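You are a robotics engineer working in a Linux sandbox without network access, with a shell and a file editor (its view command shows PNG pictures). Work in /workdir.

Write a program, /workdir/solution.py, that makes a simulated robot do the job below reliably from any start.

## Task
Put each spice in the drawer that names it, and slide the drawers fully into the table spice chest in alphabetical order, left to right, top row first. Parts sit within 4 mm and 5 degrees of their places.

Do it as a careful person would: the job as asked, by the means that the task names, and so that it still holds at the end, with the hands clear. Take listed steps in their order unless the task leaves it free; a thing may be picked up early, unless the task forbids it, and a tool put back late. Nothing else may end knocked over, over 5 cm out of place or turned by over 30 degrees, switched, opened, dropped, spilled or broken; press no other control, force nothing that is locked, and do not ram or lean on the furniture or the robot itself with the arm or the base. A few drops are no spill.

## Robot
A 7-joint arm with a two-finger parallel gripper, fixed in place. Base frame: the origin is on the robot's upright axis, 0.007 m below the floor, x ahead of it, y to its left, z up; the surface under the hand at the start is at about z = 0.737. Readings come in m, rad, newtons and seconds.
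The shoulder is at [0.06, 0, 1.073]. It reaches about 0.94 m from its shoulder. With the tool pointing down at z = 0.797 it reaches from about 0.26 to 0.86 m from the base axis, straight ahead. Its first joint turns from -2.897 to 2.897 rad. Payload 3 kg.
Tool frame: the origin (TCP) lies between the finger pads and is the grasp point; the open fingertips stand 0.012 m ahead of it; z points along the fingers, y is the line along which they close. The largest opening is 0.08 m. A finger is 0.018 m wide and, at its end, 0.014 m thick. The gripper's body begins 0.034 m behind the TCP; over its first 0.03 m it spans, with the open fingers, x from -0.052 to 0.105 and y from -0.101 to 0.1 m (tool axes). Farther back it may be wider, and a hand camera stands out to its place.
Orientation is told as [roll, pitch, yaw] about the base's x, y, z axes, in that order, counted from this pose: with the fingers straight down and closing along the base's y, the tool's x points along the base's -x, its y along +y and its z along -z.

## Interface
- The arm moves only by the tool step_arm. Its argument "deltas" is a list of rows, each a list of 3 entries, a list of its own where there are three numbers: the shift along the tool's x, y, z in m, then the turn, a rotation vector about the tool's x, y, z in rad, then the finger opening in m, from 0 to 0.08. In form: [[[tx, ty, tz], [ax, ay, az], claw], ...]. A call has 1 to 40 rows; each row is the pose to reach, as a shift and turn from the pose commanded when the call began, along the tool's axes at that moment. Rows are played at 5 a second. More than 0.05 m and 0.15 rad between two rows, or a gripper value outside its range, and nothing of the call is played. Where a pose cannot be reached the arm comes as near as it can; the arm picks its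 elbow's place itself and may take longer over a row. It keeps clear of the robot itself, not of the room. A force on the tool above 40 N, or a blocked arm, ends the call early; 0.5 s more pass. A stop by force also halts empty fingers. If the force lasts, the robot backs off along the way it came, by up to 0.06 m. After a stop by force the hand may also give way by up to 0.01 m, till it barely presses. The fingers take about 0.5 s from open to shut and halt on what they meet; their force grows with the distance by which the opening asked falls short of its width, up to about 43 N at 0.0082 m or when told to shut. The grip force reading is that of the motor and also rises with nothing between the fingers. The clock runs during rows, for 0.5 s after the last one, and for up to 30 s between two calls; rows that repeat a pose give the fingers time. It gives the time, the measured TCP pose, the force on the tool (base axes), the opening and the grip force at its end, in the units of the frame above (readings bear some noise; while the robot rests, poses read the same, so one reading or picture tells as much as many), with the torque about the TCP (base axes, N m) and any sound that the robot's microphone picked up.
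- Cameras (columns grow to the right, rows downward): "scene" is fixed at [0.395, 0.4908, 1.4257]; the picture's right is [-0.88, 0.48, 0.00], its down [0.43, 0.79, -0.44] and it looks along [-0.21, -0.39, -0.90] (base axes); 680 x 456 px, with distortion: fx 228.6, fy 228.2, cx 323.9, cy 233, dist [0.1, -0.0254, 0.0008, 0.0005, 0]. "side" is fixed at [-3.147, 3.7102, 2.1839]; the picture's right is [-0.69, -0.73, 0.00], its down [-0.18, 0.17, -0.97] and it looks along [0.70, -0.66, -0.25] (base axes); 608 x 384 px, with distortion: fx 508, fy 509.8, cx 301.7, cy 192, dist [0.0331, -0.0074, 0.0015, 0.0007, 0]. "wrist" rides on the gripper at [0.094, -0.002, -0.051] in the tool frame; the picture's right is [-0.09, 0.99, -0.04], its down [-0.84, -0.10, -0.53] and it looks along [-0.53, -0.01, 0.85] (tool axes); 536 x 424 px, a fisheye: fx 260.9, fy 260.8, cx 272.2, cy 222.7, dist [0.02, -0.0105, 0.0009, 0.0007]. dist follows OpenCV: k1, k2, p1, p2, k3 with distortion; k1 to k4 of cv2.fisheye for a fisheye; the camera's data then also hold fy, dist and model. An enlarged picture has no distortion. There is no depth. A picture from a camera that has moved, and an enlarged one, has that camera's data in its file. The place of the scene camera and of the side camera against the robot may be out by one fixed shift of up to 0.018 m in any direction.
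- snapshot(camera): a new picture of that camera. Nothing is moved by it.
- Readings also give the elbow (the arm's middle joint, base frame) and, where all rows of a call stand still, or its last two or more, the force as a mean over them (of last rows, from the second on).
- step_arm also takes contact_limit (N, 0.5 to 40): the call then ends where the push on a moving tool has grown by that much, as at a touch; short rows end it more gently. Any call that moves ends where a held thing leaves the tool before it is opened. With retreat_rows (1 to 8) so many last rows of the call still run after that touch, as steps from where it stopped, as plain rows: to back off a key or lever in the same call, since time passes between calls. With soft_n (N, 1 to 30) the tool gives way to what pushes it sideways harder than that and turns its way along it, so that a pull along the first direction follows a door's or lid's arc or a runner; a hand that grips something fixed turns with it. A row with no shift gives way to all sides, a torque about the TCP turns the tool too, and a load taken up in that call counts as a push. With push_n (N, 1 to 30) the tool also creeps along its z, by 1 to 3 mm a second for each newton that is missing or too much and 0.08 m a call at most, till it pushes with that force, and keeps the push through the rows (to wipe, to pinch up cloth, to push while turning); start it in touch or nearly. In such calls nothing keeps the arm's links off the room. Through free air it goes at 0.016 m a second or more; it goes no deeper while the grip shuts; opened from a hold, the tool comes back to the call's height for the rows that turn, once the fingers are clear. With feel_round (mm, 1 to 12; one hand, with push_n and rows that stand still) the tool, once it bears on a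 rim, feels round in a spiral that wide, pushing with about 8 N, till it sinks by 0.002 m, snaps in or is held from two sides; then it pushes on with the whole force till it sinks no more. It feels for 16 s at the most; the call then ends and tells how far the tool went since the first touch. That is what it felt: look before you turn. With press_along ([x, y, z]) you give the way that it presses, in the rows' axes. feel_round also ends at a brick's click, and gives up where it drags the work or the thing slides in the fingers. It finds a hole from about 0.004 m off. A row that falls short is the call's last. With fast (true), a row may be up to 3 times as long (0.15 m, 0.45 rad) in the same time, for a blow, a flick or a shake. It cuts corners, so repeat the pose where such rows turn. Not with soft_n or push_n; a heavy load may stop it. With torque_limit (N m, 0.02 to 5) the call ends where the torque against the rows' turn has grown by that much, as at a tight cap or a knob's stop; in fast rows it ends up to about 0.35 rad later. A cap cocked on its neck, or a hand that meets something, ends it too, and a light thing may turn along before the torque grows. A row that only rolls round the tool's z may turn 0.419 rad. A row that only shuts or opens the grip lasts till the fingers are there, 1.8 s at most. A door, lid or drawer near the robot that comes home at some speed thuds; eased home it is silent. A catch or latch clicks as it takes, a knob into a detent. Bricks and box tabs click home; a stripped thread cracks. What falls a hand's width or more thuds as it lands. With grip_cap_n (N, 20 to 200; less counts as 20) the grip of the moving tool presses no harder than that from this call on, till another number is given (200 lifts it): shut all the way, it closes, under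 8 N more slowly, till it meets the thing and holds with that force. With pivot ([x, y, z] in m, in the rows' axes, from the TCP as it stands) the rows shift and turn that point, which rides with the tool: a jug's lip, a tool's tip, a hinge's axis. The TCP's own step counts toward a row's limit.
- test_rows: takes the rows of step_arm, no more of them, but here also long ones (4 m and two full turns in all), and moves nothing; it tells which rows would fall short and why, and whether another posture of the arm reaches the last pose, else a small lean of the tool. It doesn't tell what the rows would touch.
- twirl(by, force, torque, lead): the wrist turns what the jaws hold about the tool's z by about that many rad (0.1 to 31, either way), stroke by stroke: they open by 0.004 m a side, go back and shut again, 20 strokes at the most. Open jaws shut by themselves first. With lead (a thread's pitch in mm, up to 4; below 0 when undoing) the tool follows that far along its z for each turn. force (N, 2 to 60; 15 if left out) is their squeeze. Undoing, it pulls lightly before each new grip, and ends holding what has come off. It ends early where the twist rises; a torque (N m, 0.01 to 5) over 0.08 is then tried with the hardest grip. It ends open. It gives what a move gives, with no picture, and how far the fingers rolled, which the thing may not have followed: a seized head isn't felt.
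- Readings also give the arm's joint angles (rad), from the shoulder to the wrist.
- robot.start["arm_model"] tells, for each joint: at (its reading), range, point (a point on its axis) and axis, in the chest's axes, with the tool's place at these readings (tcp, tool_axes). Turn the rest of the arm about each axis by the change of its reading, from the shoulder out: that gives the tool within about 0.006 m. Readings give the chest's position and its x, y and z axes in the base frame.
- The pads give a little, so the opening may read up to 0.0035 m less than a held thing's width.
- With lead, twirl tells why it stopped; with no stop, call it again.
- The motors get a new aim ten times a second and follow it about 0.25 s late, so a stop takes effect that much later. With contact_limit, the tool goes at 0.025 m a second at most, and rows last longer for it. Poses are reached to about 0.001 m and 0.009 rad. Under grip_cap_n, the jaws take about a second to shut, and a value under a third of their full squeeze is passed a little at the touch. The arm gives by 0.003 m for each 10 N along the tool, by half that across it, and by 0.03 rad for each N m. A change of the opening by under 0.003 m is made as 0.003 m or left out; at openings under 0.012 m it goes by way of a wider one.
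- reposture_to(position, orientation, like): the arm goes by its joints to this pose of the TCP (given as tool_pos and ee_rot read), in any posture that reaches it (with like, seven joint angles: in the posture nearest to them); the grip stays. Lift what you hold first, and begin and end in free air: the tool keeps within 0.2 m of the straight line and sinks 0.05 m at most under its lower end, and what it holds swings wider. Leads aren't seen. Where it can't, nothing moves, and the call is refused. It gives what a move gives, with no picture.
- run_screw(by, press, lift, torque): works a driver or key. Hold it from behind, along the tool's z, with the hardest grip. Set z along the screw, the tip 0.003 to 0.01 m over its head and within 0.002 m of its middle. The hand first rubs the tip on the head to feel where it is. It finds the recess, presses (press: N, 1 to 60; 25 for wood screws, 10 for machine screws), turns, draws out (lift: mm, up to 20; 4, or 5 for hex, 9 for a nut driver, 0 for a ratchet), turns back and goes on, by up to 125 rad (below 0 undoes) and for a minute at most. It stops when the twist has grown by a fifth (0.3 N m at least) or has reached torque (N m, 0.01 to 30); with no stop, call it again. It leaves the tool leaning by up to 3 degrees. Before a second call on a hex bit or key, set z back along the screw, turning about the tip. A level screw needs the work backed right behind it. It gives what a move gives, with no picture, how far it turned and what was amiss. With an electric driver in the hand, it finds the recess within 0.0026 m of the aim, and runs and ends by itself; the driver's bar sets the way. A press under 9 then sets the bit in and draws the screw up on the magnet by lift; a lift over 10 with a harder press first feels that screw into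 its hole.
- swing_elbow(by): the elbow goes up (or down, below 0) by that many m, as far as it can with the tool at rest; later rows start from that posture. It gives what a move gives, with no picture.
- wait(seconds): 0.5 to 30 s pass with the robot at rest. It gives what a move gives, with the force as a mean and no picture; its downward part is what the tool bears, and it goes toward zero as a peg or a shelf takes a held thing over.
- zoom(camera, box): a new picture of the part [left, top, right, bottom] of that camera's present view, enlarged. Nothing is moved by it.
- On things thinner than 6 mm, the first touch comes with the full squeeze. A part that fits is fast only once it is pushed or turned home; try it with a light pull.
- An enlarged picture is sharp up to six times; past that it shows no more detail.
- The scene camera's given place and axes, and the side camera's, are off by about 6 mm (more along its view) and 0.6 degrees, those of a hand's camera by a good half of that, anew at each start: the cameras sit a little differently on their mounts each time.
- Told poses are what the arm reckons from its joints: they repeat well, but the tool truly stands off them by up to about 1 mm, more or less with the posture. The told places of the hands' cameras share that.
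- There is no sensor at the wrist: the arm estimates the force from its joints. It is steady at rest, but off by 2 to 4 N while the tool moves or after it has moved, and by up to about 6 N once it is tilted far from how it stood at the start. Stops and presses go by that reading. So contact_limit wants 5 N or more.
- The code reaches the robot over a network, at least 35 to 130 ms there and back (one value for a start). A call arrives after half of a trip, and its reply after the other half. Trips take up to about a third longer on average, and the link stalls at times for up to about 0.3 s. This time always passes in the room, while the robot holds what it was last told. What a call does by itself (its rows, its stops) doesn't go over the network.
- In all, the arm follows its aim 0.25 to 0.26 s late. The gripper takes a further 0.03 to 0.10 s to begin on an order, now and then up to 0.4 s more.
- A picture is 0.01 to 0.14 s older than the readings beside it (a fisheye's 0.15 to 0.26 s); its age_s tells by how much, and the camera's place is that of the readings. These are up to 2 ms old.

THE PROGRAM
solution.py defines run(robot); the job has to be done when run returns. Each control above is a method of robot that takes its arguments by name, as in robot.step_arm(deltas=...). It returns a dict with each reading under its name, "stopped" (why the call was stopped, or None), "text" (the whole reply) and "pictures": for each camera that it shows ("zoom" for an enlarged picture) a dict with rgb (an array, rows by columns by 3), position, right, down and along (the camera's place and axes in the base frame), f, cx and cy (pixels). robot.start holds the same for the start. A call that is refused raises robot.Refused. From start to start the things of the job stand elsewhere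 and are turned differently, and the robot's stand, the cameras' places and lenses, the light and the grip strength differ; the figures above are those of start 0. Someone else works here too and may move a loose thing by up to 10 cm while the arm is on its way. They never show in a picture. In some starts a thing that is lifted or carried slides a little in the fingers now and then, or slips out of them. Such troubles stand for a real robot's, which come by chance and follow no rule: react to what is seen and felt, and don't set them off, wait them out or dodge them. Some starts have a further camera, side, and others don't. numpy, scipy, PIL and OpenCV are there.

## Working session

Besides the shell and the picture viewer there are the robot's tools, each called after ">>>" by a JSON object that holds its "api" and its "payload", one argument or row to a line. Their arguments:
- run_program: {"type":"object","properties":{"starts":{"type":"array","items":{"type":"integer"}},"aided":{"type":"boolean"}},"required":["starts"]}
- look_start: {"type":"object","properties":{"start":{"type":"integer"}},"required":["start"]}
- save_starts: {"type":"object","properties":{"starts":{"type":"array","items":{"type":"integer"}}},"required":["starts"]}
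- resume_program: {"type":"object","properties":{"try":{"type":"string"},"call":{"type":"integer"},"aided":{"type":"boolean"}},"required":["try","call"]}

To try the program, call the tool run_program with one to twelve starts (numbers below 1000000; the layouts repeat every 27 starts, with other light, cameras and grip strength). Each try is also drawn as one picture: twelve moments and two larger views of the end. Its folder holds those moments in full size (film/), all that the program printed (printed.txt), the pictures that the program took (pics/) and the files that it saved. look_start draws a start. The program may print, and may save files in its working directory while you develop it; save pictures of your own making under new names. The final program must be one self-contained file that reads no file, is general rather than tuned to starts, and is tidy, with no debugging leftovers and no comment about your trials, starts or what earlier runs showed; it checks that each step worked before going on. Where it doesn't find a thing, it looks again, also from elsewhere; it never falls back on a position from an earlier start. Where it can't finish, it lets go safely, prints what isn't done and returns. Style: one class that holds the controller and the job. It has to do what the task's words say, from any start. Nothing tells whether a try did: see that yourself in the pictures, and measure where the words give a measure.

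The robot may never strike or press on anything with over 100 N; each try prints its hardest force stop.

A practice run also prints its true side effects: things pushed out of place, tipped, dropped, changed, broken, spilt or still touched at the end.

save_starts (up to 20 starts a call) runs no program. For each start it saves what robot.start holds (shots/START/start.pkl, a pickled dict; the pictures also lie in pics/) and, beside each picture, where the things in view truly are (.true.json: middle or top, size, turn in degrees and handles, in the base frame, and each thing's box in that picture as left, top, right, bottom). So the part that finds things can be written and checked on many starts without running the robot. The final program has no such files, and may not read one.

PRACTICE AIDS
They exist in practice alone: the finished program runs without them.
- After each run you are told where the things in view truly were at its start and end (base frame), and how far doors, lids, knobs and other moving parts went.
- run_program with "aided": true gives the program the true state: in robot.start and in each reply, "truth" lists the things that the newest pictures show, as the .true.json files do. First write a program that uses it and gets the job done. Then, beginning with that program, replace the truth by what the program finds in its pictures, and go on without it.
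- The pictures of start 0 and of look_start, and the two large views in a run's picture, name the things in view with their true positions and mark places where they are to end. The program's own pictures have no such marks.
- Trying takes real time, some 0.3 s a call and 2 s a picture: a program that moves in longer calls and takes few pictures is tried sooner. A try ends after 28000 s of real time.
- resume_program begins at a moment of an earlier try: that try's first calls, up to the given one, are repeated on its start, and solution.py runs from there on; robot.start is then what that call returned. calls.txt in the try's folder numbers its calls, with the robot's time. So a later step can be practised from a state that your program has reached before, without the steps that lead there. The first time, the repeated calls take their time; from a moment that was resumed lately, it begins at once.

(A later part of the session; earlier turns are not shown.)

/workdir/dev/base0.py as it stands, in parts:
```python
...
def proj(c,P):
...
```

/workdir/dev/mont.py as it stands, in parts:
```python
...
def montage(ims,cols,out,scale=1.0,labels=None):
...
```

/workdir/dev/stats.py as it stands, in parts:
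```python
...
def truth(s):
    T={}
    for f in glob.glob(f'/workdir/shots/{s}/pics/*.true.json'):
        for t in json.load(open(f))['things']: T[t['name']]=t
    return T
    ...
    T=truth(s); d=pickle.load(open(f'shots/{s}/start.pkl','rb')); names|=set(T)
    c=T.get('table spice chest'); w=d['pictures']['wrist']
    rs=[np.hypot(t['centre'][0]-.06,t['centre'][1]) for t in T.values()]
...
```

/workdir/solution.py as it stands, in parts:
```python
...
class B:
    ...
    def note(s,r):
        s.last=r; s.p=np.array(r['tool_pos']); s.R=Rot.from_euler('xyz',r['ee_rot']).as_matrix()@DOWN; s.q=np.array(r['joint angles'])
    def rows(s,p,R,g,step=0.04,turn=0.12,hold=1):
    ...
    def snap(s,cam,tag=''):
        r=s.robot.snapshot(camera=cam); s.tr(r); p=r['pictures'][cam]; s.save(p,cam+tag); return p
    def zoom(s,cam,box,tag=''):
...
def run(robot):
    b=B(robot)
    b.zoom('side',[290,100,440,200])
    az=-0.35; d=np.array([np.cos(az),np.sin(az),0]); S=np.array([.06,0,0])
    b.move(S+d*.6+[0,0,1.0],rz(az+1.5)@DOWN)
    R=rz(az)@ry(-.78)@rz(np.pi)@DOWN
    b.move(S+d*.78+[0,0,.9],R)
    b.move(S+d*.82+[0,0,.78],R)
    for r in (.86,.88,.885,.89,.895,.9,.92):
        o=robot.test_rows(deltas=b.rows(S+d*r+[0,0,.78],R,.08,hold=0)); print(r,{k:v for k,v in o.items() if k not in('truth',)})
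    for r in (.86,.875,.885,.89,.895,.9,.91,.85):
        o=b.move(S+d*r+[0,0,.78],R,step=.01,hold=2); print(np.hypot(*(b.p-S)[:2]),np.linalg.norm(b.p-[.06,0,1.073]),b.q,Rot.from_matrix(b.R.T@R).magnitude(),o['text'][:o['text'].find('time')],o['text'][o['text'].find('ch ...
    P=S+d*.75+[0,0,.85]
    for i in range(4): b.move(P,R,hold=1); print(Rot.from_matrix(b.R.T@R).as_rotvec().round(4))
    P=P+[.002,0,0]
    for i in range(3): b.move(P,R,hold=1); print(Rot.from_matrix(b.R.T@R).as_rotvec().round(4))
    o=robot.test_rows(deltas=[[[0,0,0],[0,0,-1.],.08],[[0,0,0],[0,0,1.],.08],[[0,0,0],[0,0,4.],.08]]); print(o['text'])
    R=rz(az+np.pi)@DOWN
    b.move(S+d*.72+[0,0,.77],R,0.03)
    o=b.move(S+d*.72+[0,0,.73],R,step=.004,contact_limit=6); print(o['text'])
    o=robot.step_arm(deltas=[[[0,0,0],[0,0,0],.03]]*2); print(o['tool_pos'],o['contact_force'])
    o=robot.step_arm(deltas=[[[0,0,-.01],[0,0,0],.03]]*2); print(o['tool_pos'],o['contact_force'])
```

View /workdir/view/a.png

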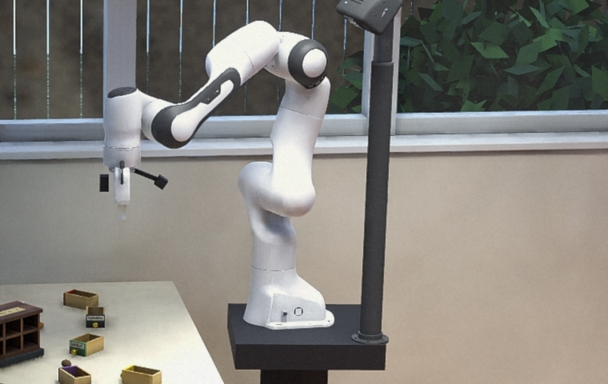

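```bash
cd /workdir; mkdir -p src; cat > src/a_head.py <<'E'
"""Fill six spice drawers and slide them into the spice chest in alphabetical order."""

from itertools import product
from types import SimpleNamespace

import cv2
import numpy as np
from scipy import ndimage
from scipy.optimize import linear_sum_assignment
from scipy.spatial.transform import Rotation

MM = 1e-3
NAMES = sorted(["chilli", "cinnamon", "garlic", "ginger", "nutmeg", "turmeric"])
UP = np.array([0.0, 0.0, 1.0])
FINGERS_DOWN = np.diag([-1.0, 1.0, -1.0, 1.0])
WIDE_OPEN = 0.08


# Frames: 4 x 4 matrices, single or stacked.

def frame(position=(0.0, 0.0, 0.0), turn=(0.0, 0.0, 0.0)):
    """The frame at a position, turned by a rotation vector."""
    position, turn = np.broadcast_arrays(np.asarray(position, float), np.asarray(turn, float))
    out = np.zeros(position.shape[:-1] + (4, 4))
    matrices = Rotation.from_rotvec(turn.reshape(-1, 3).copy()).as_matrix()
    out[..., :3, :3] = matrices.reshape(out.shape[:-2] + (3, 3))
    out[..., :3, 3] = position
    out[..., 3, 3] = 1.0
    return out


def about(axis, angle):
    """A turn about the axis 0, 1 or 2."""
    return frame(turn=np.multiply.outer(angle, np.eye(3)[axis]))


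def place(pose, points):
    """Points of a frame, told in the frame's parent."""
    points = np.asarray(points, float)
    origin = pose[..., :3, 3] if points.ndim == 1 else pose[..., None, :3, 3]
    return points @ np.swapaxes(pose[..., :3, :3], -1, -2) + origin


def unit(vectors):
    return vectors / (np.linalg.norm(vectors, axis=-1, keepdims=True) + 1e-12)


def dot(a, b):
    return np.sum(a * b, axis=-1)


def wrap(angle, period=2 * np.pi):
    return (angle + period / 2) % period - period / 2


def heading(angle):
    return np.stack([np.cos(angle), np.sin(angle), np.zeros_like(angle)], axis=-1)


def yaw_of(pose):
    """How far a roughly upright frame is turned about the vertical."""
    return np.arctan2(pose[..., 1, 0] - pose[..., 0, 1], pose[..., 0, 0] + pose[..., 1, 1])


def turn_of(pose):
    return Rotation.from_matrix(pose[..., :3, :3]).as_rotvec()


def gap(a, b):
    """The distance and the angle between frames."""
    between = np.linalg.inv(a) @ b
    return np.linalg.norm(between[..., :3, 3], axis=-1), np.linalg.norm(turn_of(between), axis=-1)


def grid(*axes):
    """All combinations of the values, as one flat array for each axis."""
    return [values.ravel() for values in np.meshgrid(*axes, indexing="ij")]


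def box_skin(low, high, spacing):
    """Points that cover the surface of a box."""
    axes = [np.linspace(a, b, int(np.ceil((b - a) / spacing)) + 1) for a, b in zip(low, high)]
    points = np.stack(grid(*axes), axis=1)
    return points[(np.isclose(points, low) | np.isclose(points, high)).any(axis=1)]


def box_distance(points, low, high):
    """The signed distance of points from a box."""
    beyond = np.maximum(low - points, points - high)
    outside = np.maximum(beyond, 0.0)
    return np.sqrt(np.einsum("...i,...i", outside, outside)) + np.minimum(beyond.max(axis=-1), 0.0)


E
cat > src/c_arm.py <<'E'
class SpiceChestJob:
    """The controller of the arm, its sight, and the job."""

    def __init__(self, robot):
        self.robot = robot
        self.note(robot.start)
        self.aim = self.tool.copy()
        self.claw = WIDE_OPEN
        self.measure_arm(robot.start)
        self.lens = self.as_view(robot.start["pictures"]["wrist"])
        self.mount = np.linalg.inv(self.tool) @ self.lens.told
        self.mount_error = np.eye(4)
        self.hand_skin = self.outline_hand()
        self.table = self.shoulder[2] - 0.343
        self.scale = 1.03
        self.things = {}
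        self.held = None

    # The arm's model.

    def measure_arm(self, start):
        """Take the links' lengths from the arm's own description."""
        model = start["arm_model"]
        points, axes = np.array(model["point"]), np.array(model["axis"])
        hand = np.array(model["tcp"]) - points[5]
        self.shoulder = points[1] + start["chest position"]
        self.limits = np.array(model["range"])
        self.upper_arm = np.linalg.norm(points[3] - points[1])
        self.forearm = np.linalg.norm(points[5] - points[3])
        self.forearm_kink = np.arccos(unit(points[5] - points[3]) @ axes[4])
        self.hand_length = hand @ axes[6]
        self.hand_offset = np.linalg.norm(hand - self.hand_length * axes[6])

    def bearing(self, points):
        return np.arctan2(points[..., 1] - self.shoulder[1], points[..., 0] - self.shoulder[0])

    def radius(self, points):
        return np.linalg.norm(points[..., :2] - self.shoulder[:2], axis=-1)

    def posture(self, poses):
        """The easiest posture for each tool pose. Its strain is infinite where there is none."""
        roll = np.linspace(self.limits[6, 0] + 0.03, self.limits[6, 1] - 0.03, 72)
        x, y, z, tcp = (poses[:, None, :3, k] for k in range(4))
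        outward = y * np.sin(roll)[:, None] - x * np.cos(roll)[:, None]
        hinge = np.cross(outward, z)
        wrist = tcp - self.hand_length * z - self.hand_offset * outward
        span = np.linalg.norm(wrist - self.shoulder, axis=-1)
        line = unit(wrist - self.shoulder)
        left = unit(np.cross(UP, line))
        over = np.cross(line, left)
        opening = np.arccos(np.clip(
            (span ** 2 + self.forearm ** 2 - self.upper_arm ** 2) / (2 * span * self.forearm), -1, 1))
        dip = opening + self.forearm_kink
        sideways, upwards = dot(hinge, left), dot(hinge, over)
        needed = dot(hinge, line) / np.tan(dip) / (np.hypot(sideways, upwards) + 1e-9)
        swing = wrap(np.arcsin(np.clip(needed, -1, 1)) - np.arctan2(upwards, sideways))
        crest = over * np.cos(swing)[..., None] + left * np.sin(swing)[..., None]
        along = line * np.cos(dip)[..., None] - crest * np.sin(dip)[..., None]
        twist = np.arccos(np.clip(dot(hinge, np.cross(crest, line)), -1, 1))
        bend = np.arctan2(dot(along, outward), dot(along, z))
        slack = self.upper_arm + self.forearm - span
        spare_roll = np.minimum(roll - self.limits[6, 0], self.limits[6, 1] - roll)
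        strain = (2.0 * swing ** 2 + 0.5 * twist ** 2 + np.exp(-spare_roll / 0.15)
                  + np.exp(-np.maximum(slack, 0) / 0.01))
        strain[(slack < 1.0 * MM) | (span < 0.24) | (abs(needed) > 1) | (abs(swing) > 0.9)
               | (twist > 1.9) | (bend < self.limits[5, 0] + 0.1) | (bend > 2.3)] = np.inf
        best = np.arange(len(poses)), strain.argmin(axis=1)
        return SimpleNamespace(strain=strain[best], roll=roll[best[1]], wrist=wrist[best],
                               hinge=hinge[best], along=along[best], bend=bend[best])

    def outline_hand(self):
        """Points on the hand without its fingers, in the tool frame."""
        camera = frame((0.09, 0, -0.05)) @ about(1, -0.57)
        angle, depth = grid(np.arange(12) * np.pi / 6, np.linspace(-0.29, -0.11, 7))
        return np.vstack([
            box_skin((-0.021, -0.103, -0.115), (0.021, 0.103, -0.034), 0.021),
            box_skin((-0.053, -0.016, -0.084), (-0.03, 0.016, -0.044), 0.016),
            place(camera, box_skin((-0.016, -0.015, -0.03), (0.014, 0.015, -0.002), 0.015)),
            np.linspace((0.03, 0, -0.082), (0.075, 0, -0.064), 4),
            0.046 * heading(angle) + np.outer(depth, UP)])

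    @staticmethod
    def outline_fingers(opening):
        """Points on both fingers at an opening, in the tool frame."""
        sections = [(12, 6, 0, 14.5), (9, 9, 0, 14.5), (1, 9, 0, 14.5), (-6, 9, 0, 14.5),
                    (-15, 10, 12, 21), (-24, 10.5, 12, 27), (-33, 10.5, 12, 27)]
        return np.array([(x * MM, side * (opening / 2 + y * MM), z * MM)
                         for z, half, inner, outer in sections for side in (-1, 1)
                         for x in (-half, 0, half) for y in (inner, outer)])

    def clearance(self, points, ignore=(), table=True):
        """How far each point is from the table and from the things on it."""
        nearest = points[..., 2] - self.table if table else np.ones(points.shape[:-1])
        nearest = np.minimum(nearest, 0.1)
        for name, thing in self.things.items():
            if name in ignore or thing is self.held:
                continue
            low, high = thing.bounds * self.scale
            offset = points - place(thing.pose, (low + high) / 2)
            near = np.einsum("...i,...i", offset, offset) < (nearest.clip(0) + np.linalg.norm(high - low) / 2) ** 2
            local = place(np.linalg.inv(thing.pose), points[near])
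            for low, high in thing.boxes * self.scale:
                nearest[near] = np.minimum(nearest[near], box_distance(local, low, high))
        return nearest

    def arm_clearance(self, posture):
        """How far the wrist and the forearm are from everything, for each posture."""
        aside, back, size = np.array([(0, 0, 0.052), (0.04, 0, 0.055), (0.08, 0, 0.055), (0.085, 0.06, 0.04),
                                      (0.08, 0.12, 0.035), (0.04, 0.18, 0.05), (0, 0.24, 0.06), (0, 0.32, 0.06)]).T
        centres = (posture.wrist[:, None] + posture.hinge[:, None] * aside[:, None]
                   - posture.along[:, None] * back[:, None])
        return (self.clearance(centres) - size).min(axis=1)

    # Moving.

    def note(self, reply):
        """Keep the readings of a reply."""
        self.reply = reply
        turn = Rotation.from_euler("xyz", reply["ee_rot"]).as_rotvec()
        self.tool = frame(reply["tool_pos"], turn) @ FINGERS_DOWN
        self.opening = reply["opening"]

    def as_rows(self, poses):
        relative = np.linalg.inv(self.aim) @ poses
        return [[shift.tolist(), turn.tolist(), float(self.claw)]
                for shift, turn in zip(relative[:, :3, 3], turn_of(relative))]

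    def play(self, poses, **options):
        """Move through poses that lie a row apart. True if the tool got to the last one."""
        while len(poses):
            count = min(40, len(poses))
            count = max(1, int(np.cumprod(gap(self.aim, poses[:count])[1] < 3.0).sum()))
            self.note(self.robot.step_arm(deltas=self.as_rows(poses[:count]), **options))
            self.aim, poses = poses[count - 1], poses[count:]
            distance, angle = gap(self.aim, self.tool)
            if self.reply["stopped"] or distance > 4 * MM or angle > 0.04:
                self.aim = self.tool.copy()
                return False
            drift = np.linalg.inv(self.aim) @ self.tool
            self.aim = self.aim @ frame(0.25 * drift[:3, 3], 0.25 * turn_of(drift))
        return True

    def slide(self, goal, step=0.02, rest=1, **options):
        """Move straight to a pose, by at most a step in each row."""
        whole = np.linalg.inv(self.aim) @ goal
        distance, angle = gap(self.aim, goal)
        count = int(np.ceil(max(distance / step, angle / min(0.12, 6 * step), 1)))
        share = np.minimum(np.arange(1, count + rest + 1) / count, 1.0)[:, None]
        return self.play(self.aim @ frame(share * whole[:3, 3], share * turn_of(whole)), **options)

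    def set_claw(self, opening, rows=2, **options):
        self.claw = float(np.clip(opening, 0.0, WIDE_OPEN))
        self.note(self.robot.step_arm(deltas=self.as_rows(np.stack([self.aim] * rows)), **options))

    def as_station(self, pose, roll):
        """A pose as radius, bearing, height, yaw against the bearing (on the wrist's side) and lean."""
        position, upright = pose[:3, 3], pose @ FINGERS_DOWN
        yaw, bearing = yaw_of(upright), self.bearing(position)
        lean = turn_of(about(2, -yaw) @ upright)
        return np.array([self.radius(position), bearing, position[2], wrap(yaw - bearing + roll) - roll, *lean[:2]])

    def through(self, stations, step):
        """The rows of a smooth way through stations."""
        def poses(at):
            position = self.shoulder * (1, 1, 0) + at[:, :1] * heading(at[:, 1]) + at[:, 2:3] * UP
            lean = frame(turn=np.pad(at[:, 4:], ((0, 0), (0, 1))))
            return frame(position) @ about(2, at[:, 1] + at[:, 3]) @ lean @ FINGERS_DOWN

        fine = np.vstack([np.linspace(a, b, 12) for a, b in zip(stations, stations[1:])])
        way = poses(fine)
        distance, angle = gap(way[:-1], way[1:])
        rows = np.r_[0, np.cumsum(np.maximum(distance / step, angle / min(0.14, 5 * step)) + 1e-9)]
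        count = int(rows[-1]) + 3
        pace = np.minimum(np.minimum(np.arange(1, count + 1), np.arange(count, 0, -1)) / 3, 1.0)
        at = np.cumsum(pace) / pace.sum() * rows[-1]
        return poses(np.stack([np.interp(at, rows, column) for column in fine.T], axis=1))

    def routes(self, goal, step):
        """Clear ways to a pose, the plainest first. A load is kept from passing over other things."""
        start = self.as_station(self.aim, self.reply["joint angles"][6])
        end = self.as_station(goal, self.posture(goal[None]).roll[0])
        skin = np.vstack([self.hand_skin, self.outline_fingers(max(self.opening, self.claw))])
        load = np.zeros((0, 3))
        if self.held:
            load = place(self.held.in_hand, box_skin(*self.held.bounds * self.scale, 0.016))
        skin = np.vstack([skin, load])
        ends = np.stack([self.aim, goal])
        room_at_ends = self.clearance(place(ends, skin)).min(axis=1)
        arm_room = min(0.02, self.arm_clearance(self.posture(ends)).min() - 5 * MM)
        lowest = min(start[2], end[2])
        levels = [None, max(start[2], end[2])] + [self.table + h for h in (0.1, 0.14, 0.19, 0.25)
                                                  if self.table + h > lowest + 0.015]
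        plans = []
        for level, first, last in product(levels, *[(0, 0.06, -0.06, 0.12, -0.12, 0.2, 0.3)] * 2):
            stations = np.array([start, start, start, end, end, end])
            if level is not None:
                stations[1:5, 2] = np.maximum(stations[1:5, 2], level)
            stations[2:4, 0] -= first, last
            if any(shift and radius < 0.3 for shift, radius in zip((first, last), stations[2:4, 0])):
                continue
            legs = np.diff(stations, axis=0)
            cost = np.hypot(legs[:, 0], legs[:, 1] * stations[1:, 0]).sum() + 0.3 * (abs(first) + abs(last))
            cost += abs(legs[:, 2]).sum() * (8 if self.held else 1)
            if self.held:
                cost += 0.1 * self.overflight(place(self.through(stations, 0.03), load[::3]))
            plans.append((cost, stations))
        for _, stations in sorted(plans, key=lambda plan: plan[0]):
            way = self.through(stations, 0.02)
            posture = self.posture(way)
            if not np.isfinite(posture.strain[2:]).all() or self.arm_clearance(posture).min() < arm_room:
                continue
            from_ends = np.linalg.norm(way[:, None, :3, 3] - ends[:, :3, 3], axis=-1)
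            wanted = np.minimum(0.014, (room_at_ends - 1.5 * MM + 0.1 * from_ends).min(axis=1))
            if (self.clearance(place(way, skin)).min(axis=1) >= wanted).all():
                yield self.through(stations, step)

    def overflight(self, points):
        """In how many rows of a way any of the points is above another thing."""
        above = np.zeros(len(points))
        for thing in self.things.values():
            if thing is not self.held and thing.kind != "board":
                low, high = thing.bounds[:, :2] * self.scale
                distance = box_distance(place(np.linalg.inv(thing.pose), points)[..., :2], low, high)
                above += np.clip(1 - distance.min(axis=1) / 0.025, 0, 1)
        return above.sum()

    def travel(self, goal, rest=2):
        """Go to a pose through free air. True if the tool got there."""
        for attempt in range(3):
            ways = self.routes(goal, 0.022 if self.held else 0.04)
            way = next((way for index, way in enumerate(ways) if index >= attempt), None)
            if way is None:
                return False
            if self.play(np.concatenate([way] + [way[-1:]] * rest)):
                return True
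            if self.reply["stopped"]:
                return False
        return False

    # Pictures.

    @staticmethod
    def as_view(picture):
        axes = np.stack([picture["right"], picture["down"], picture["along"]], axis=1)
        return SimpleNamespace(
            rgb=picture["rgb"], told=frame(picture["position"], Rotation.from_matrix(axes).as_rotvec()),
            focal=np.array([picture["f"], picture.get("fy", picture["f"])]),
            middle=np.array([picture["cx"], picture["cy"]]), fisheye=picture.get("dist"))

    def camera(self, view):
        return view.told @ self.mount_error

    @staticmethod
    def pixels(view, points):
        """Where points of the camera's frame show in a view."""
        if view.fisheye is None:
            return points[..., :2] / np.maximum(points[..., 2:], 1e-3) * view.focal + view.middle
        angle = np.arctan2(np.linalg.norm(points[..., :2], axis=-1), points[..., 2])
        bent = angle * np.polyval(np.r_[view.fisheye[::-1], 1.0], angle ** 2)
        return unit(points[..., :2]) * bent[..., None] * view.focal + view.middle

    def project(self, view, points):
        return self.pixels(view, place(np.linalg.inv(self.camera(view)), points))

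    def snapshot(self):
        return self.as_view(self.robot.snapshot(camera="wrist")["pictures"]["wrist"])

    def close_up(self, target, reach):
        """An enlarged picture of what lies within reach of a point."""
        centre = place(np.linalg.inv(self.tool @ self.mount @ self.mount_error), target)
        across = unit(np.cross(centre, (0, 1, 0)))
        rim = centre + reach * heading(np.arange(16) * np.pi / 8)[:, :2] @ [across, unit(np.cross(centre, across))]
        spots = self.pixels(self.lens, rim)
        size = np.array(self.lens.rgb.shape[1::-1])
        low = np.clip(spots.min(axis=0), 0, size - 40)
        high = np.clip(spots.max(axis=0), low + 39, size - 1)
        box = [int(value) for value in (*low, *high)]
        return self.as_view(self.robot.zoom(camera="wrist", box=box)["pictures"]["zoom"])

    def go_look(self, target, eye, yaw=None):
        """Bring the hand's camera to a place from which it sees a target, with the hand near a yaw."""
        ahead = unit(target - eye)
        right = unit(np.cross(heading(self.bearing(target)) - 0.5 * UP * np.sign(ahead[2]), ahead) + 1e-6)
        facing = frame(eye)
        facing[:3, :3] = np.stack([right, np.cross(ahead, right), ahead], axis=1)
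        spin, nod = grid(np.arange(24) * np.pi / 12, (0.0, 0.2, 0.4))
        poses = facing @ about(2, spin) @ about(0, -nod) @ np.linalg.inv(self.mount @ self.mount_error)
        posture = self.posture(poses)
        skin = np.vstack([self.hand_skin, self.outline_fingers(WIDE_OPEN)])
        room = np.minimum(self.clearance(place(poses, skin)).min(axis=1), self.arm_clearance(posture))
        cost = posture.strain + 0.5 * nod + np.exp(-posture.bend / 0.2) + np.where(room < 0.025, np.inf, 0)
        if yaw is None:
            cost += 0.3 * abs(posture.roll - self.reply["joint angles"][6])
        else:
            cost += 1.5 * abs(wrap(yaw_of(poses @ FINGERS_DOWN) - yaw))
        return any(np.isfinite(cost[index]) and self.travel(poses[index]) for index in np.argsort(cost)[:3])

E
cat > dev/collect.py <<'E'

import pickle
class Dev(SpiceChestJob):
    def __init__(s,robot):
        s.log=[]; s.truth={}; s.views=[]
        super().__init__(robot); s.tr(robot.start)
    def tr(s,r):
        for x in r.get('truth') or []:
            s.truth[x['name']]=x
            h=np.array(x['size'])/2/s.scale; b=np.array([-h,h])
            s.things[x['name']]=SimpleNamespace(pose=frame(x['centre'])@about(2,np.radians(x['yaw'])),bounds=b,boxes=b[None],kind='x')
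    def note(s,r):
        super().note(r); s.log.append((s.tool,r['joint angles'],r['elbow']))
        if r['stopped'] or 'short' in r['text']: print('NOTE',r['stopped'],r['text'][r['text'].find('chest axes')+60:],r['joint angles'])
    def pic(s,tag,target=None,reach=None):
        rb=s.robot
        class W:
            def zoom(_,**k): r=rb.zoom(**k); s.tr(r); return r
            def snapshot(_,**k): r=rb.snapshot(**k); s.tr(r); return r
        s.robot=W(); v=s.snapshot() if target is None else s.close_up(target,reach); s.robot=rb
        d=dict(vars(v)); d['rgb']=cv2.imencode('.png',v.rgb)[1]; s.views.append(dict(tag=tag,view=d,tool=s.tool,truth=dict(s.truth),opening=s.opening))
def run(robot):
    j=Dev(robot); rng=np.random.default_rng(int(abs(j.tool[0,3])*1e4))
    S=j.shoulder*(1,1,0)+UP*j.table
    for r,e,azs in ((0.47,0.45,(-40,-8,24,56)),(0.78,0.74,(58,37,16,-5,-26,-47))):
        for a in np.radians(azs):
            if j.go_look(S+r*heading(a),S+e*heading(a)+UP*0.31): j.pic('survey')
            else: print('no survey',r,a)
    c=j.truth.get('table spice chest')
    if c:
        C=np.array(c['centre']); inw=np.radians(c['yaw'])+np.pi/2; b=j.bearing(C)
        for az,el,dist,yaw in ((inw,1.45,.27,b+2.9),(inw,1.2,.27,b+1.45),(inw,1.45,.27,b),(inw,1.2,.27,b-1.4),(inw-.6,.6,.26,inw-.6),(inw,.4,.23,inw),(inw+.6,.6,.26,inw+.6)):
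            if j.go_look(C,C+dist*(UP*np.sin(el)-heading(az)*np.cos(el)),yaw): j.pic('chest',C,.13)
            else: print('no chest view',az-inw,el)
    else: print('no chest')
    for n in sorted([n for n in j.truth if 'board' not in n and 'chest' not in n],key=lambda n:j.bearing(np.array(j.truth[n]['centre']))):
        P=np.array(j.truth[n]['centre'])+rng.normal(0,.004,3)*(1,1,0); dr='drawer' in n
        eye=P+UP*.24-heading(j.bearing(P))*max(0,j.radius(P)-.84)
        if j.go_look(P,eye): j.pic('top:'+n,P,.075 if dr else .055)
        else: print('no top',n)
        t=j.truth[n]; P=np.array(t['centre']); yw,tl=grid(np.radians(t['yaw'])+np.array([.5,1.5])*np.pi,np.arange(-.75,.76,.25))
        G=frame(P)@about(2,yw)@about(1,tl)@FINGERS_DOWN@frame((0,0,-.065)); po=j.posture(G)
        room=np.minimum(j.clearance(place(G,np.vstack([j.hand_skin,j.outline_fingers(.08)]))).min(1),j.arm_clearance(po))
        cost=po.strain+abs(tl)*(0.3 if dr else 1)+rng.random(len(tl))*.5+np.where(room<.012,np.inf,0); k=cost.argmin()
        if np.isfinite(cost[k]) and j.travel(G[k]): j.pic('hover:'+n,P,.07 if dr else .05)
        else: print('no hover',n)
    st={k:v for k,v in robot.start.items()}; st['pictures']={'wrist':st['pictures']['wrist']}
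    pickle.dump(dict(views=j.views,log=j.log,truth=j.truth,start=st),open('data.pkl','wb'))
E
cat src/a_head.py src/c_arm.py dev/collect.py > solution.py
cat > dev/t_post.py <<'E'
import sys,pickle,time; sys.path.insert(0,'/workdir')
from solution import *
class Fake:
    def __init__(s,st): s.start=st
j=SpiceChestJob(Fake(pickle.load(open('/workdir/shots/1/start.pkl','rb'))))
for p,e,q in [([0.621,0.4325,0.914],[0,-.602,-.785],[0.714,0.686,0.089,1.52,-0.766,1.082,1.991]),([0.7358,-0.2467,0.7468],[0,0,2.792],[-0.531,1.009,0.229,1.393,-0.279,0.775,-2.997]),([0.4399,0.2051,1.0708],[0,0,0],[0.464,-0.349,0.03,2.442,0.01,1.047,0.489])]:
    T=frame(p,Rotation.from_euler('xyz',e).as_rotvec())@FINGERS_DOWN; print(j.posture(T[None]),q)
t=time.time(); w=next(j.routes(frame((.6,-.3,.8))@about(2,2.)@FINGERS_DOWN,.04)); print(len(w),[g.max() for g in gap(w[:-1],w[1:])],time.time()-t)
E
python3 dev/t_post.py
```

```text
namespace(strain=array([0.40802082]), roll=array([1.80758732]), wrist=array([[0.48959464, 0.44272175, 1.09630411]]), hinge=array([[-0.73257379,  0.40037025, -0.55049007]]), along=array([[ 0.68065484,  0.43880569, -0.58665028]]), bend=array([0.95140241])) [0.714, 0.686, 0.089, 1.52, -0.766, 1.082, 1.991]
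namespace(strain=array([0.03417392]), roll=array([-3.13903465]), wrist=array([[ 0.65294408, -0.21673336,  0.95378681]]), hinge=array([[0.34011073, 0.94038539, 0.        ]]), along=array([[ 0.64151737, -0.23201864, -0.73117906]]), bend=array([0.75074762])) [-0.531, 1.009, 0.229, 1.393, -0.279, 0.775, -2.997]
namespace(strain=array([0.00511789]), roll=array([0.53103972]), wrist=array([[0.36392574, 0.16047921, 1.27778681]]), hinge=array([[-0.50643014,  0.86228099,  0.        ]]), along=array([[ 0.74741395,  0.43896707, -0.49867855]]), bend=array([1.04872276])) [0.464, -0.349, 0.03, 2.442, 0.01, 1.047, 0.489]
18 [np.float64(0.03907045781593523), np.float64(0.13634284660929555)] 0.0071566104888916016
```

>>> {"api": "run_program", "payload": {
  "starts": [0,1,5],
  "aided": true
}}

```text
start 0: the program ran to its end; ended at 154 s after 86 calls; force stops 0; side effects: none; picture: runs/007_start0/film.png
truly, at the start (base frame, m): chilli spice drawer middle [0.344, 0.567, 0.754], turned 82.0 degrees; dried chilli middle [0.454, 0.614, 0.754], turned 141.0 degrees; cinnamon spice drawer middle [0.86, 0.078, 0.754], turned 148.0 degrees; cinnamon bundle middle [0.605, 0.319, 0.746], turned -80.0 degrees; garlic spice drawer middle [0.495, 0.357, 0.754], turned 170.0 degrees; small garlic bulb middle [0.774, 0.02, 0.75], turned -132.0 degrees; ginger spice drawer middle [0.279, 0.393, 0.754], turned -90.0 degrees; ginger root middle [0.564, 0.411, 0.744], turned -27.0 degrees; nutmeg spice drawer middle [0.646, 0.119, 0.754], turned -107.0 degrees; large nutmeg middle [0.6, 0.59, 0.746], turned -153.0 degrees; turmeric spice drawer middle [0.518, 0.199, 0.754], turned -105.0 degrees; turmeric finger middle [0.829, 0.182, 0.744], turned -138.0 degrees
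truly, at the end (base frame, m): chilli spice drawer middle [0.344, 0.567, 0.754], turned 82.0 degrees; dried chilli middle [0.454, 0.614, 0.754], turned 141.0 degrees; cinnamon spice drawer middle [0.86, 0.078, 0.754], turned 148.0 degrees; cinnamon bundle middle [0.605, 0.319, 0.746], turned -80.0 degrees; garlic spice drawer middle [0.495, 0.357, 0.754], turned 170.0 degrees; small garlic bulb middle [0.774, 0.02, 0.75], turned -132.0 degrees; ginger spice drawer middle [0.279, 0.393, 0.754], turned -90.0 degrees; ginger root middle [0.564, 0.411, 0.744], turned -27.0 degrees; nutmeg spice drawer middle [0.646, 0.119, 0.754], turned -107.0 degrees; large nutmeg middle [0.6, 0.59, 0.746], turned -153.0 degrees; turmeric spice drawer middle [0.518, 0.199, 0.754], turned -105.0 degrees; turmeric finger middle [0.829, 0.182, 0.744], turned -138.0 degrees; oak spice board middle [0.452, 0.643, 0.742], turned -54.0 degrees; table spice chest middle [0.665, 0.445, 0.798], turned -47.0 degrees
no hover large nutmeg

start 1: the program ran to its end; ended at 159 s after 85 calls; force stops 5, the hardest at 58 N; side effects: none; picture: runs/007_start1/film.png
truly, at the start (base frame, m): chilli spice drawer middle [0.544, -0.129, 0.751], turned 54.0 degrees; dried chilli middle [0.751, 0.559, 0.751], turned -7.0 degrees; cinnamon spice drawer middle [0.476, 0.702, 0.751], turned 136.0 degrees; cinnamon bundle middle [0.798, 0.192, 0.754], turned 70.0 degrees; garlic spice drawer middle [0.524, 0.263, 0.751], turned 144.0 degrees; small garlic bulb middle [0.687, -0.074, 0.747], turned -45.0 degrees; ginger spice drawer middle [0.399, 0.493, 0.751], turned 59.0 degrees; ginger root middle [0.64, 0.604, 0.752], turned 61.0 degrees; nutmeg spice drawer middle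 [0.547, 0.503, 0.751], turned 27.0 degrees; large nutmeg middle [0.566, 0.382, 0.744], turned 48.0 degrees; turmeric spice drawer middle [0.5, 0.034, 0.751], turned 180.0 degrees; turmeric finger middle [0.641, 0.084, 0.742], turned 159.0 degrees; table spice chest middle [0.72, 0.334, 0.794], turned -135.0 degrees
truly, at the end (base frame, m): chilli spice drawer middle [0.544, -0.129, 0.751], turned 54.0 degrees; dried chilli middle [0.751, 0.559, 0.751], turned -7.0 degrees; cinnamon spice drawer middle [0.476, 0.702, 0.751], turned 136.0 degrees; garlic spice drawer middle [0.524, 0.263, 0.751], turned 144.0 degrees; ginger spice drawer middle [0.399, 0.493, 0.751], turned 59.0 degrees; ginger root middle [0.64, 0.604, 0.752], turned 61.0 degrees; nutmeg spice drawer middle [0.547, 0.503, 0.751], turned 27.0 degrees; turmeric spice drawer middle [0.5, 0.034, 0.751], turned 180.0 degrees; oak spice board middle [0.725, 0.568, 0.739], turned -32.0 degrees; table spice chest middle [0.72, 0.334, 0.794], turned -135.0 degrees
ow the measured one .0, 0.0003, 1.0]]
hardest press of base, trunk or arm so far: 42 N
stops so far: 5, the hardest at 58 N
stopped in row 4: the arm was blocked; the commanded pose is now the measured one [-0.347, 0.836, -0.255, 1.178, 0.745, 1.223, 0.963]
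NOTE stopped in row 2: the arm was blocked (hand on something outside); the commanded pose is now the measured one .0, 0.0002, 1.0]]
hardest press of base, trunk or arm so far: 42 N
stops so far: 6, the hardest at 58 N
stopped in row 2: the arm was blocked (hand on something outside); the commanded pose is now the measured one [-0.349, 0.829, -0.255, 1.189, 0.752, 1.22, 0.974]
no survey 0.78 -0.4537856055185257
NOTE stopped in row 3: the arm was blocked (hand on something outside); the commanded pose is now the measured one  [-0.0002, 0.0002, 1.0]]
hardest press of base, trunk or arm so far: 42 N
stops so far: 7, the hardest at 58 N
stopped in row 3: the arm was blocked (hand on something outside); the commanded pose is now the measured one [-0.353, 0.831, -0.251, 1.182, 0.752, 1.223, 0.97]
NOTE stopped in row 4: the force on the tool passed its limit at 48 N (the readings are from after the stop); the commanded pose is now the measured one .0, 0.0002, 1.0]]
hardest press of base, trunk or arm so far: 42 N
stops so far: 8, the hardest at 58 N
stopped in row 4: the force on the tool passed its limit at 48 N (the readings are from after the stop); the commanded pose is now the measured one [-0.321, 0.822, -0.29, 1.208, 0.695, 1.178, 0.997]
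NOTE stopped in row 4: the force on the tool passed its limit at 46 N (the readings are from after the stop); the commanded pose is now the measured one  [0.0001, -0.0004, 1.0]]
hardest press of base, trunk or arm so far: 42 N
stops so far: 9, the hardest at 58 N
stopped in row 4: the force on the tool passed its limit at 46 N (the readings are from after the stop); the commanded pose is now the measured one [-0.283, 0.803, -0.328, 1.26, 0.648, 1.108, 1.037]
no survey 0.78 -0.8203047484373349
NOTE stopped in row 1: the force on the tool passed its limit at 42 N (the readings are from after the stop); the commanded pose is now the measured one 0]]
hardest press of base, trunk or arm so far: 42 N
stops so far: 10, the hardest at 58 N
stopped in row 1: the force on the tool passed its limit at 42 N (the readings are from after the stop); the commanded pose is now the measured one [-0.297, 0.81, -0.316, 1.246, 0.665, 1.131, 1.031]
no hover dried chilli
no hover ginger root

start 5: the program ran to its end; ended at 132 s after 82 calls; force stops 3, the hardest at 59 N; side effects: none; picture: runs/007_start5/film.png
truly, at the start (base frame, m): chilli spice drawer middle [0.5, 0.516, 0.754], turned -56.0 degrees; dried chilli middle [0.71, 0.422, 0.754], turned 82.0 degrees; cinnamon spice drawer middle [0.501, 0.036, 0.754], turned 137.0 degrees; cinnamon bundle middle [0.83, -0.227, 0.746], turned -77.0 degrees; garlic spice drawer middle [0.375, 0.521, 0.754], turned -103.0 degrees; small garlic bulb middle [0.574, 0.217, 0.75], turned 101.0 degrees; ginger spice drawer middle [0.508, -0.107, 0.754], turned 105.0 degrees; ginger root middle [0.757, 0.532, 0.744], turned -153.0 degrees; nutmeg spice drawer middle [0.645, -0.105, 0.754], turned 9.0 degrees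; large nutmeg middle [0.651, 0.491, 0.757], turned 22.0 degrees; turmeric spice drawer middle [0.548, 0.309, 0.754], turned -13.0 degrees; turmeric finger middle [0.655, 0.055, 0.744], turned -92.0 degrees; table spice chest middle [0.731, 0.181, 0.797], turned -36.0 degrees; beech spice board middle [0.782, -0.1, 0.742], turned -78.0 degrees
truly, at the end (base frame, m): chilli spice drawer middle [0.5, 0.516, 0.754], turned -56.0 degrees; cinnamon spice drawer middle [0.501, 0.036, 0.754], turned 137.0 degrees; garlic spice drawer middle [0.375, 0.521, 0.754], turned -103.0 degrees; ginger spice drawer middle [0.508, -0.107, 0.754], turned 105.0 degrees; nutmeg spice drawer middle [0.645, -0.105, 0.754], turned 9.0 degrees; turmeric spice drawer middle [0.548, 0.309, 0.754], turned -13.0 degrees; oak spice board middle [0.691, 0.443, 0.742], turned -80.0 degrees
NOTE stopped in row 7: the force on the tool passed its limit at 46 N (the readings are from after the stop); the commanded pose is now the measured one  [-0.0001, 0.0001, 1.0]]
stops so far: 1, the hardest at 46 N
stopped in row 7: the force on the tool passed its limit at 46 N (the readings are from after the stop); the commanded pose is now the measured one [-0.613, 0.806, -0.222, 1.19, 0.578, 1.223, 0.955]
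NOTE stopped in row 4: the force on the tool passed its limit at 46 N (the readings are from after the stop); the commanded pose is now the measured one , [0.0001, 0.0002, 1.0]]
stops so far: 2, the hardest at 46 N
stopped in row 4: the force on the tool passed its limit at 46 N (the readings are from after the stop); the commanded pose is now the measured one [-0.607, 0.789, -0.227, 1.225, 0.569, 1.201, 0.935]
NOTE stopped in row 3: the force on the tool passed its limit at 59 N (the readings are from after the stop); the commanded pose is now the measured one  [-0.0002, 0.0001, 1.0]]
stops so far: 3, the hardest at 59 N
stopped in row 3: the force on the tool passed its limit at 59 N (the readings are from after the stop); the commanded pose is now the measured one [-0.604, 0.789, -0.236, 1.229, 0.543, 1.185, 0.899]
no survey 0.78 -0.8203047484373349
no hover ginger root
```

```bash
cd /workdir; ls runs; du -sh runs/*; df -h /workdir | tail -1
```

```text
002_start1
004_start1
005_start1
006_start1
007_start0
007_start1
007_start5
1.1M	runs/002_start1
20M	runs/004_start1
40M	runs/005_start1
6.1M	runs/006_start1
36M	runs/007_start0
30M	runs/007_start1
36M	runs/007_start5
/dev/vda        252G  1.7G   80G   3% /
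```

View /workdir/runs/007_start1/film.png

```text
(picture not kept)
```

```bash
cd /workdir; cat > dev/t_ortho.py <<'E'
import sys,pickle; sys.path.insert(0,'/workdir/dev')
from base0 import *; from mont import montage; from stats import truth
ims=[]
for s in range(27):
    d=pickle.load(open(f'shots/{s}/start.pkl','rb')); c=d['pictures']['scene']; z=truth(s)['garlic spice drawer']['foot_top_z'][0]
    x,y=np.meshgrid(np.arange(1.6,-.3,-.0065),np.arange(1.1,-1.1,-.0065),indexing='ij'); P=np.c_[x.ravel(),y.ravel(),x.ravel()*0+z]
    u=proj(c,P); v=P-c['position']; u[(v@c['along'])/np.linalg.norm(v,axis=1)<.45]=-5
    im=cv2.remap(c['rgb'][...,::-1],u.reshape(*x.shape,2).astype(np.float32),None,cv2.INTER_LINEAR)
    cv2.circle(im,(169,237),int(.88/.0065),(0,255,0),1); ims.append(im)
montage(ims,6,'view/a.png',1,range(27))
E
python3 dev/t_ortho.py
```

```text
(no output)
```

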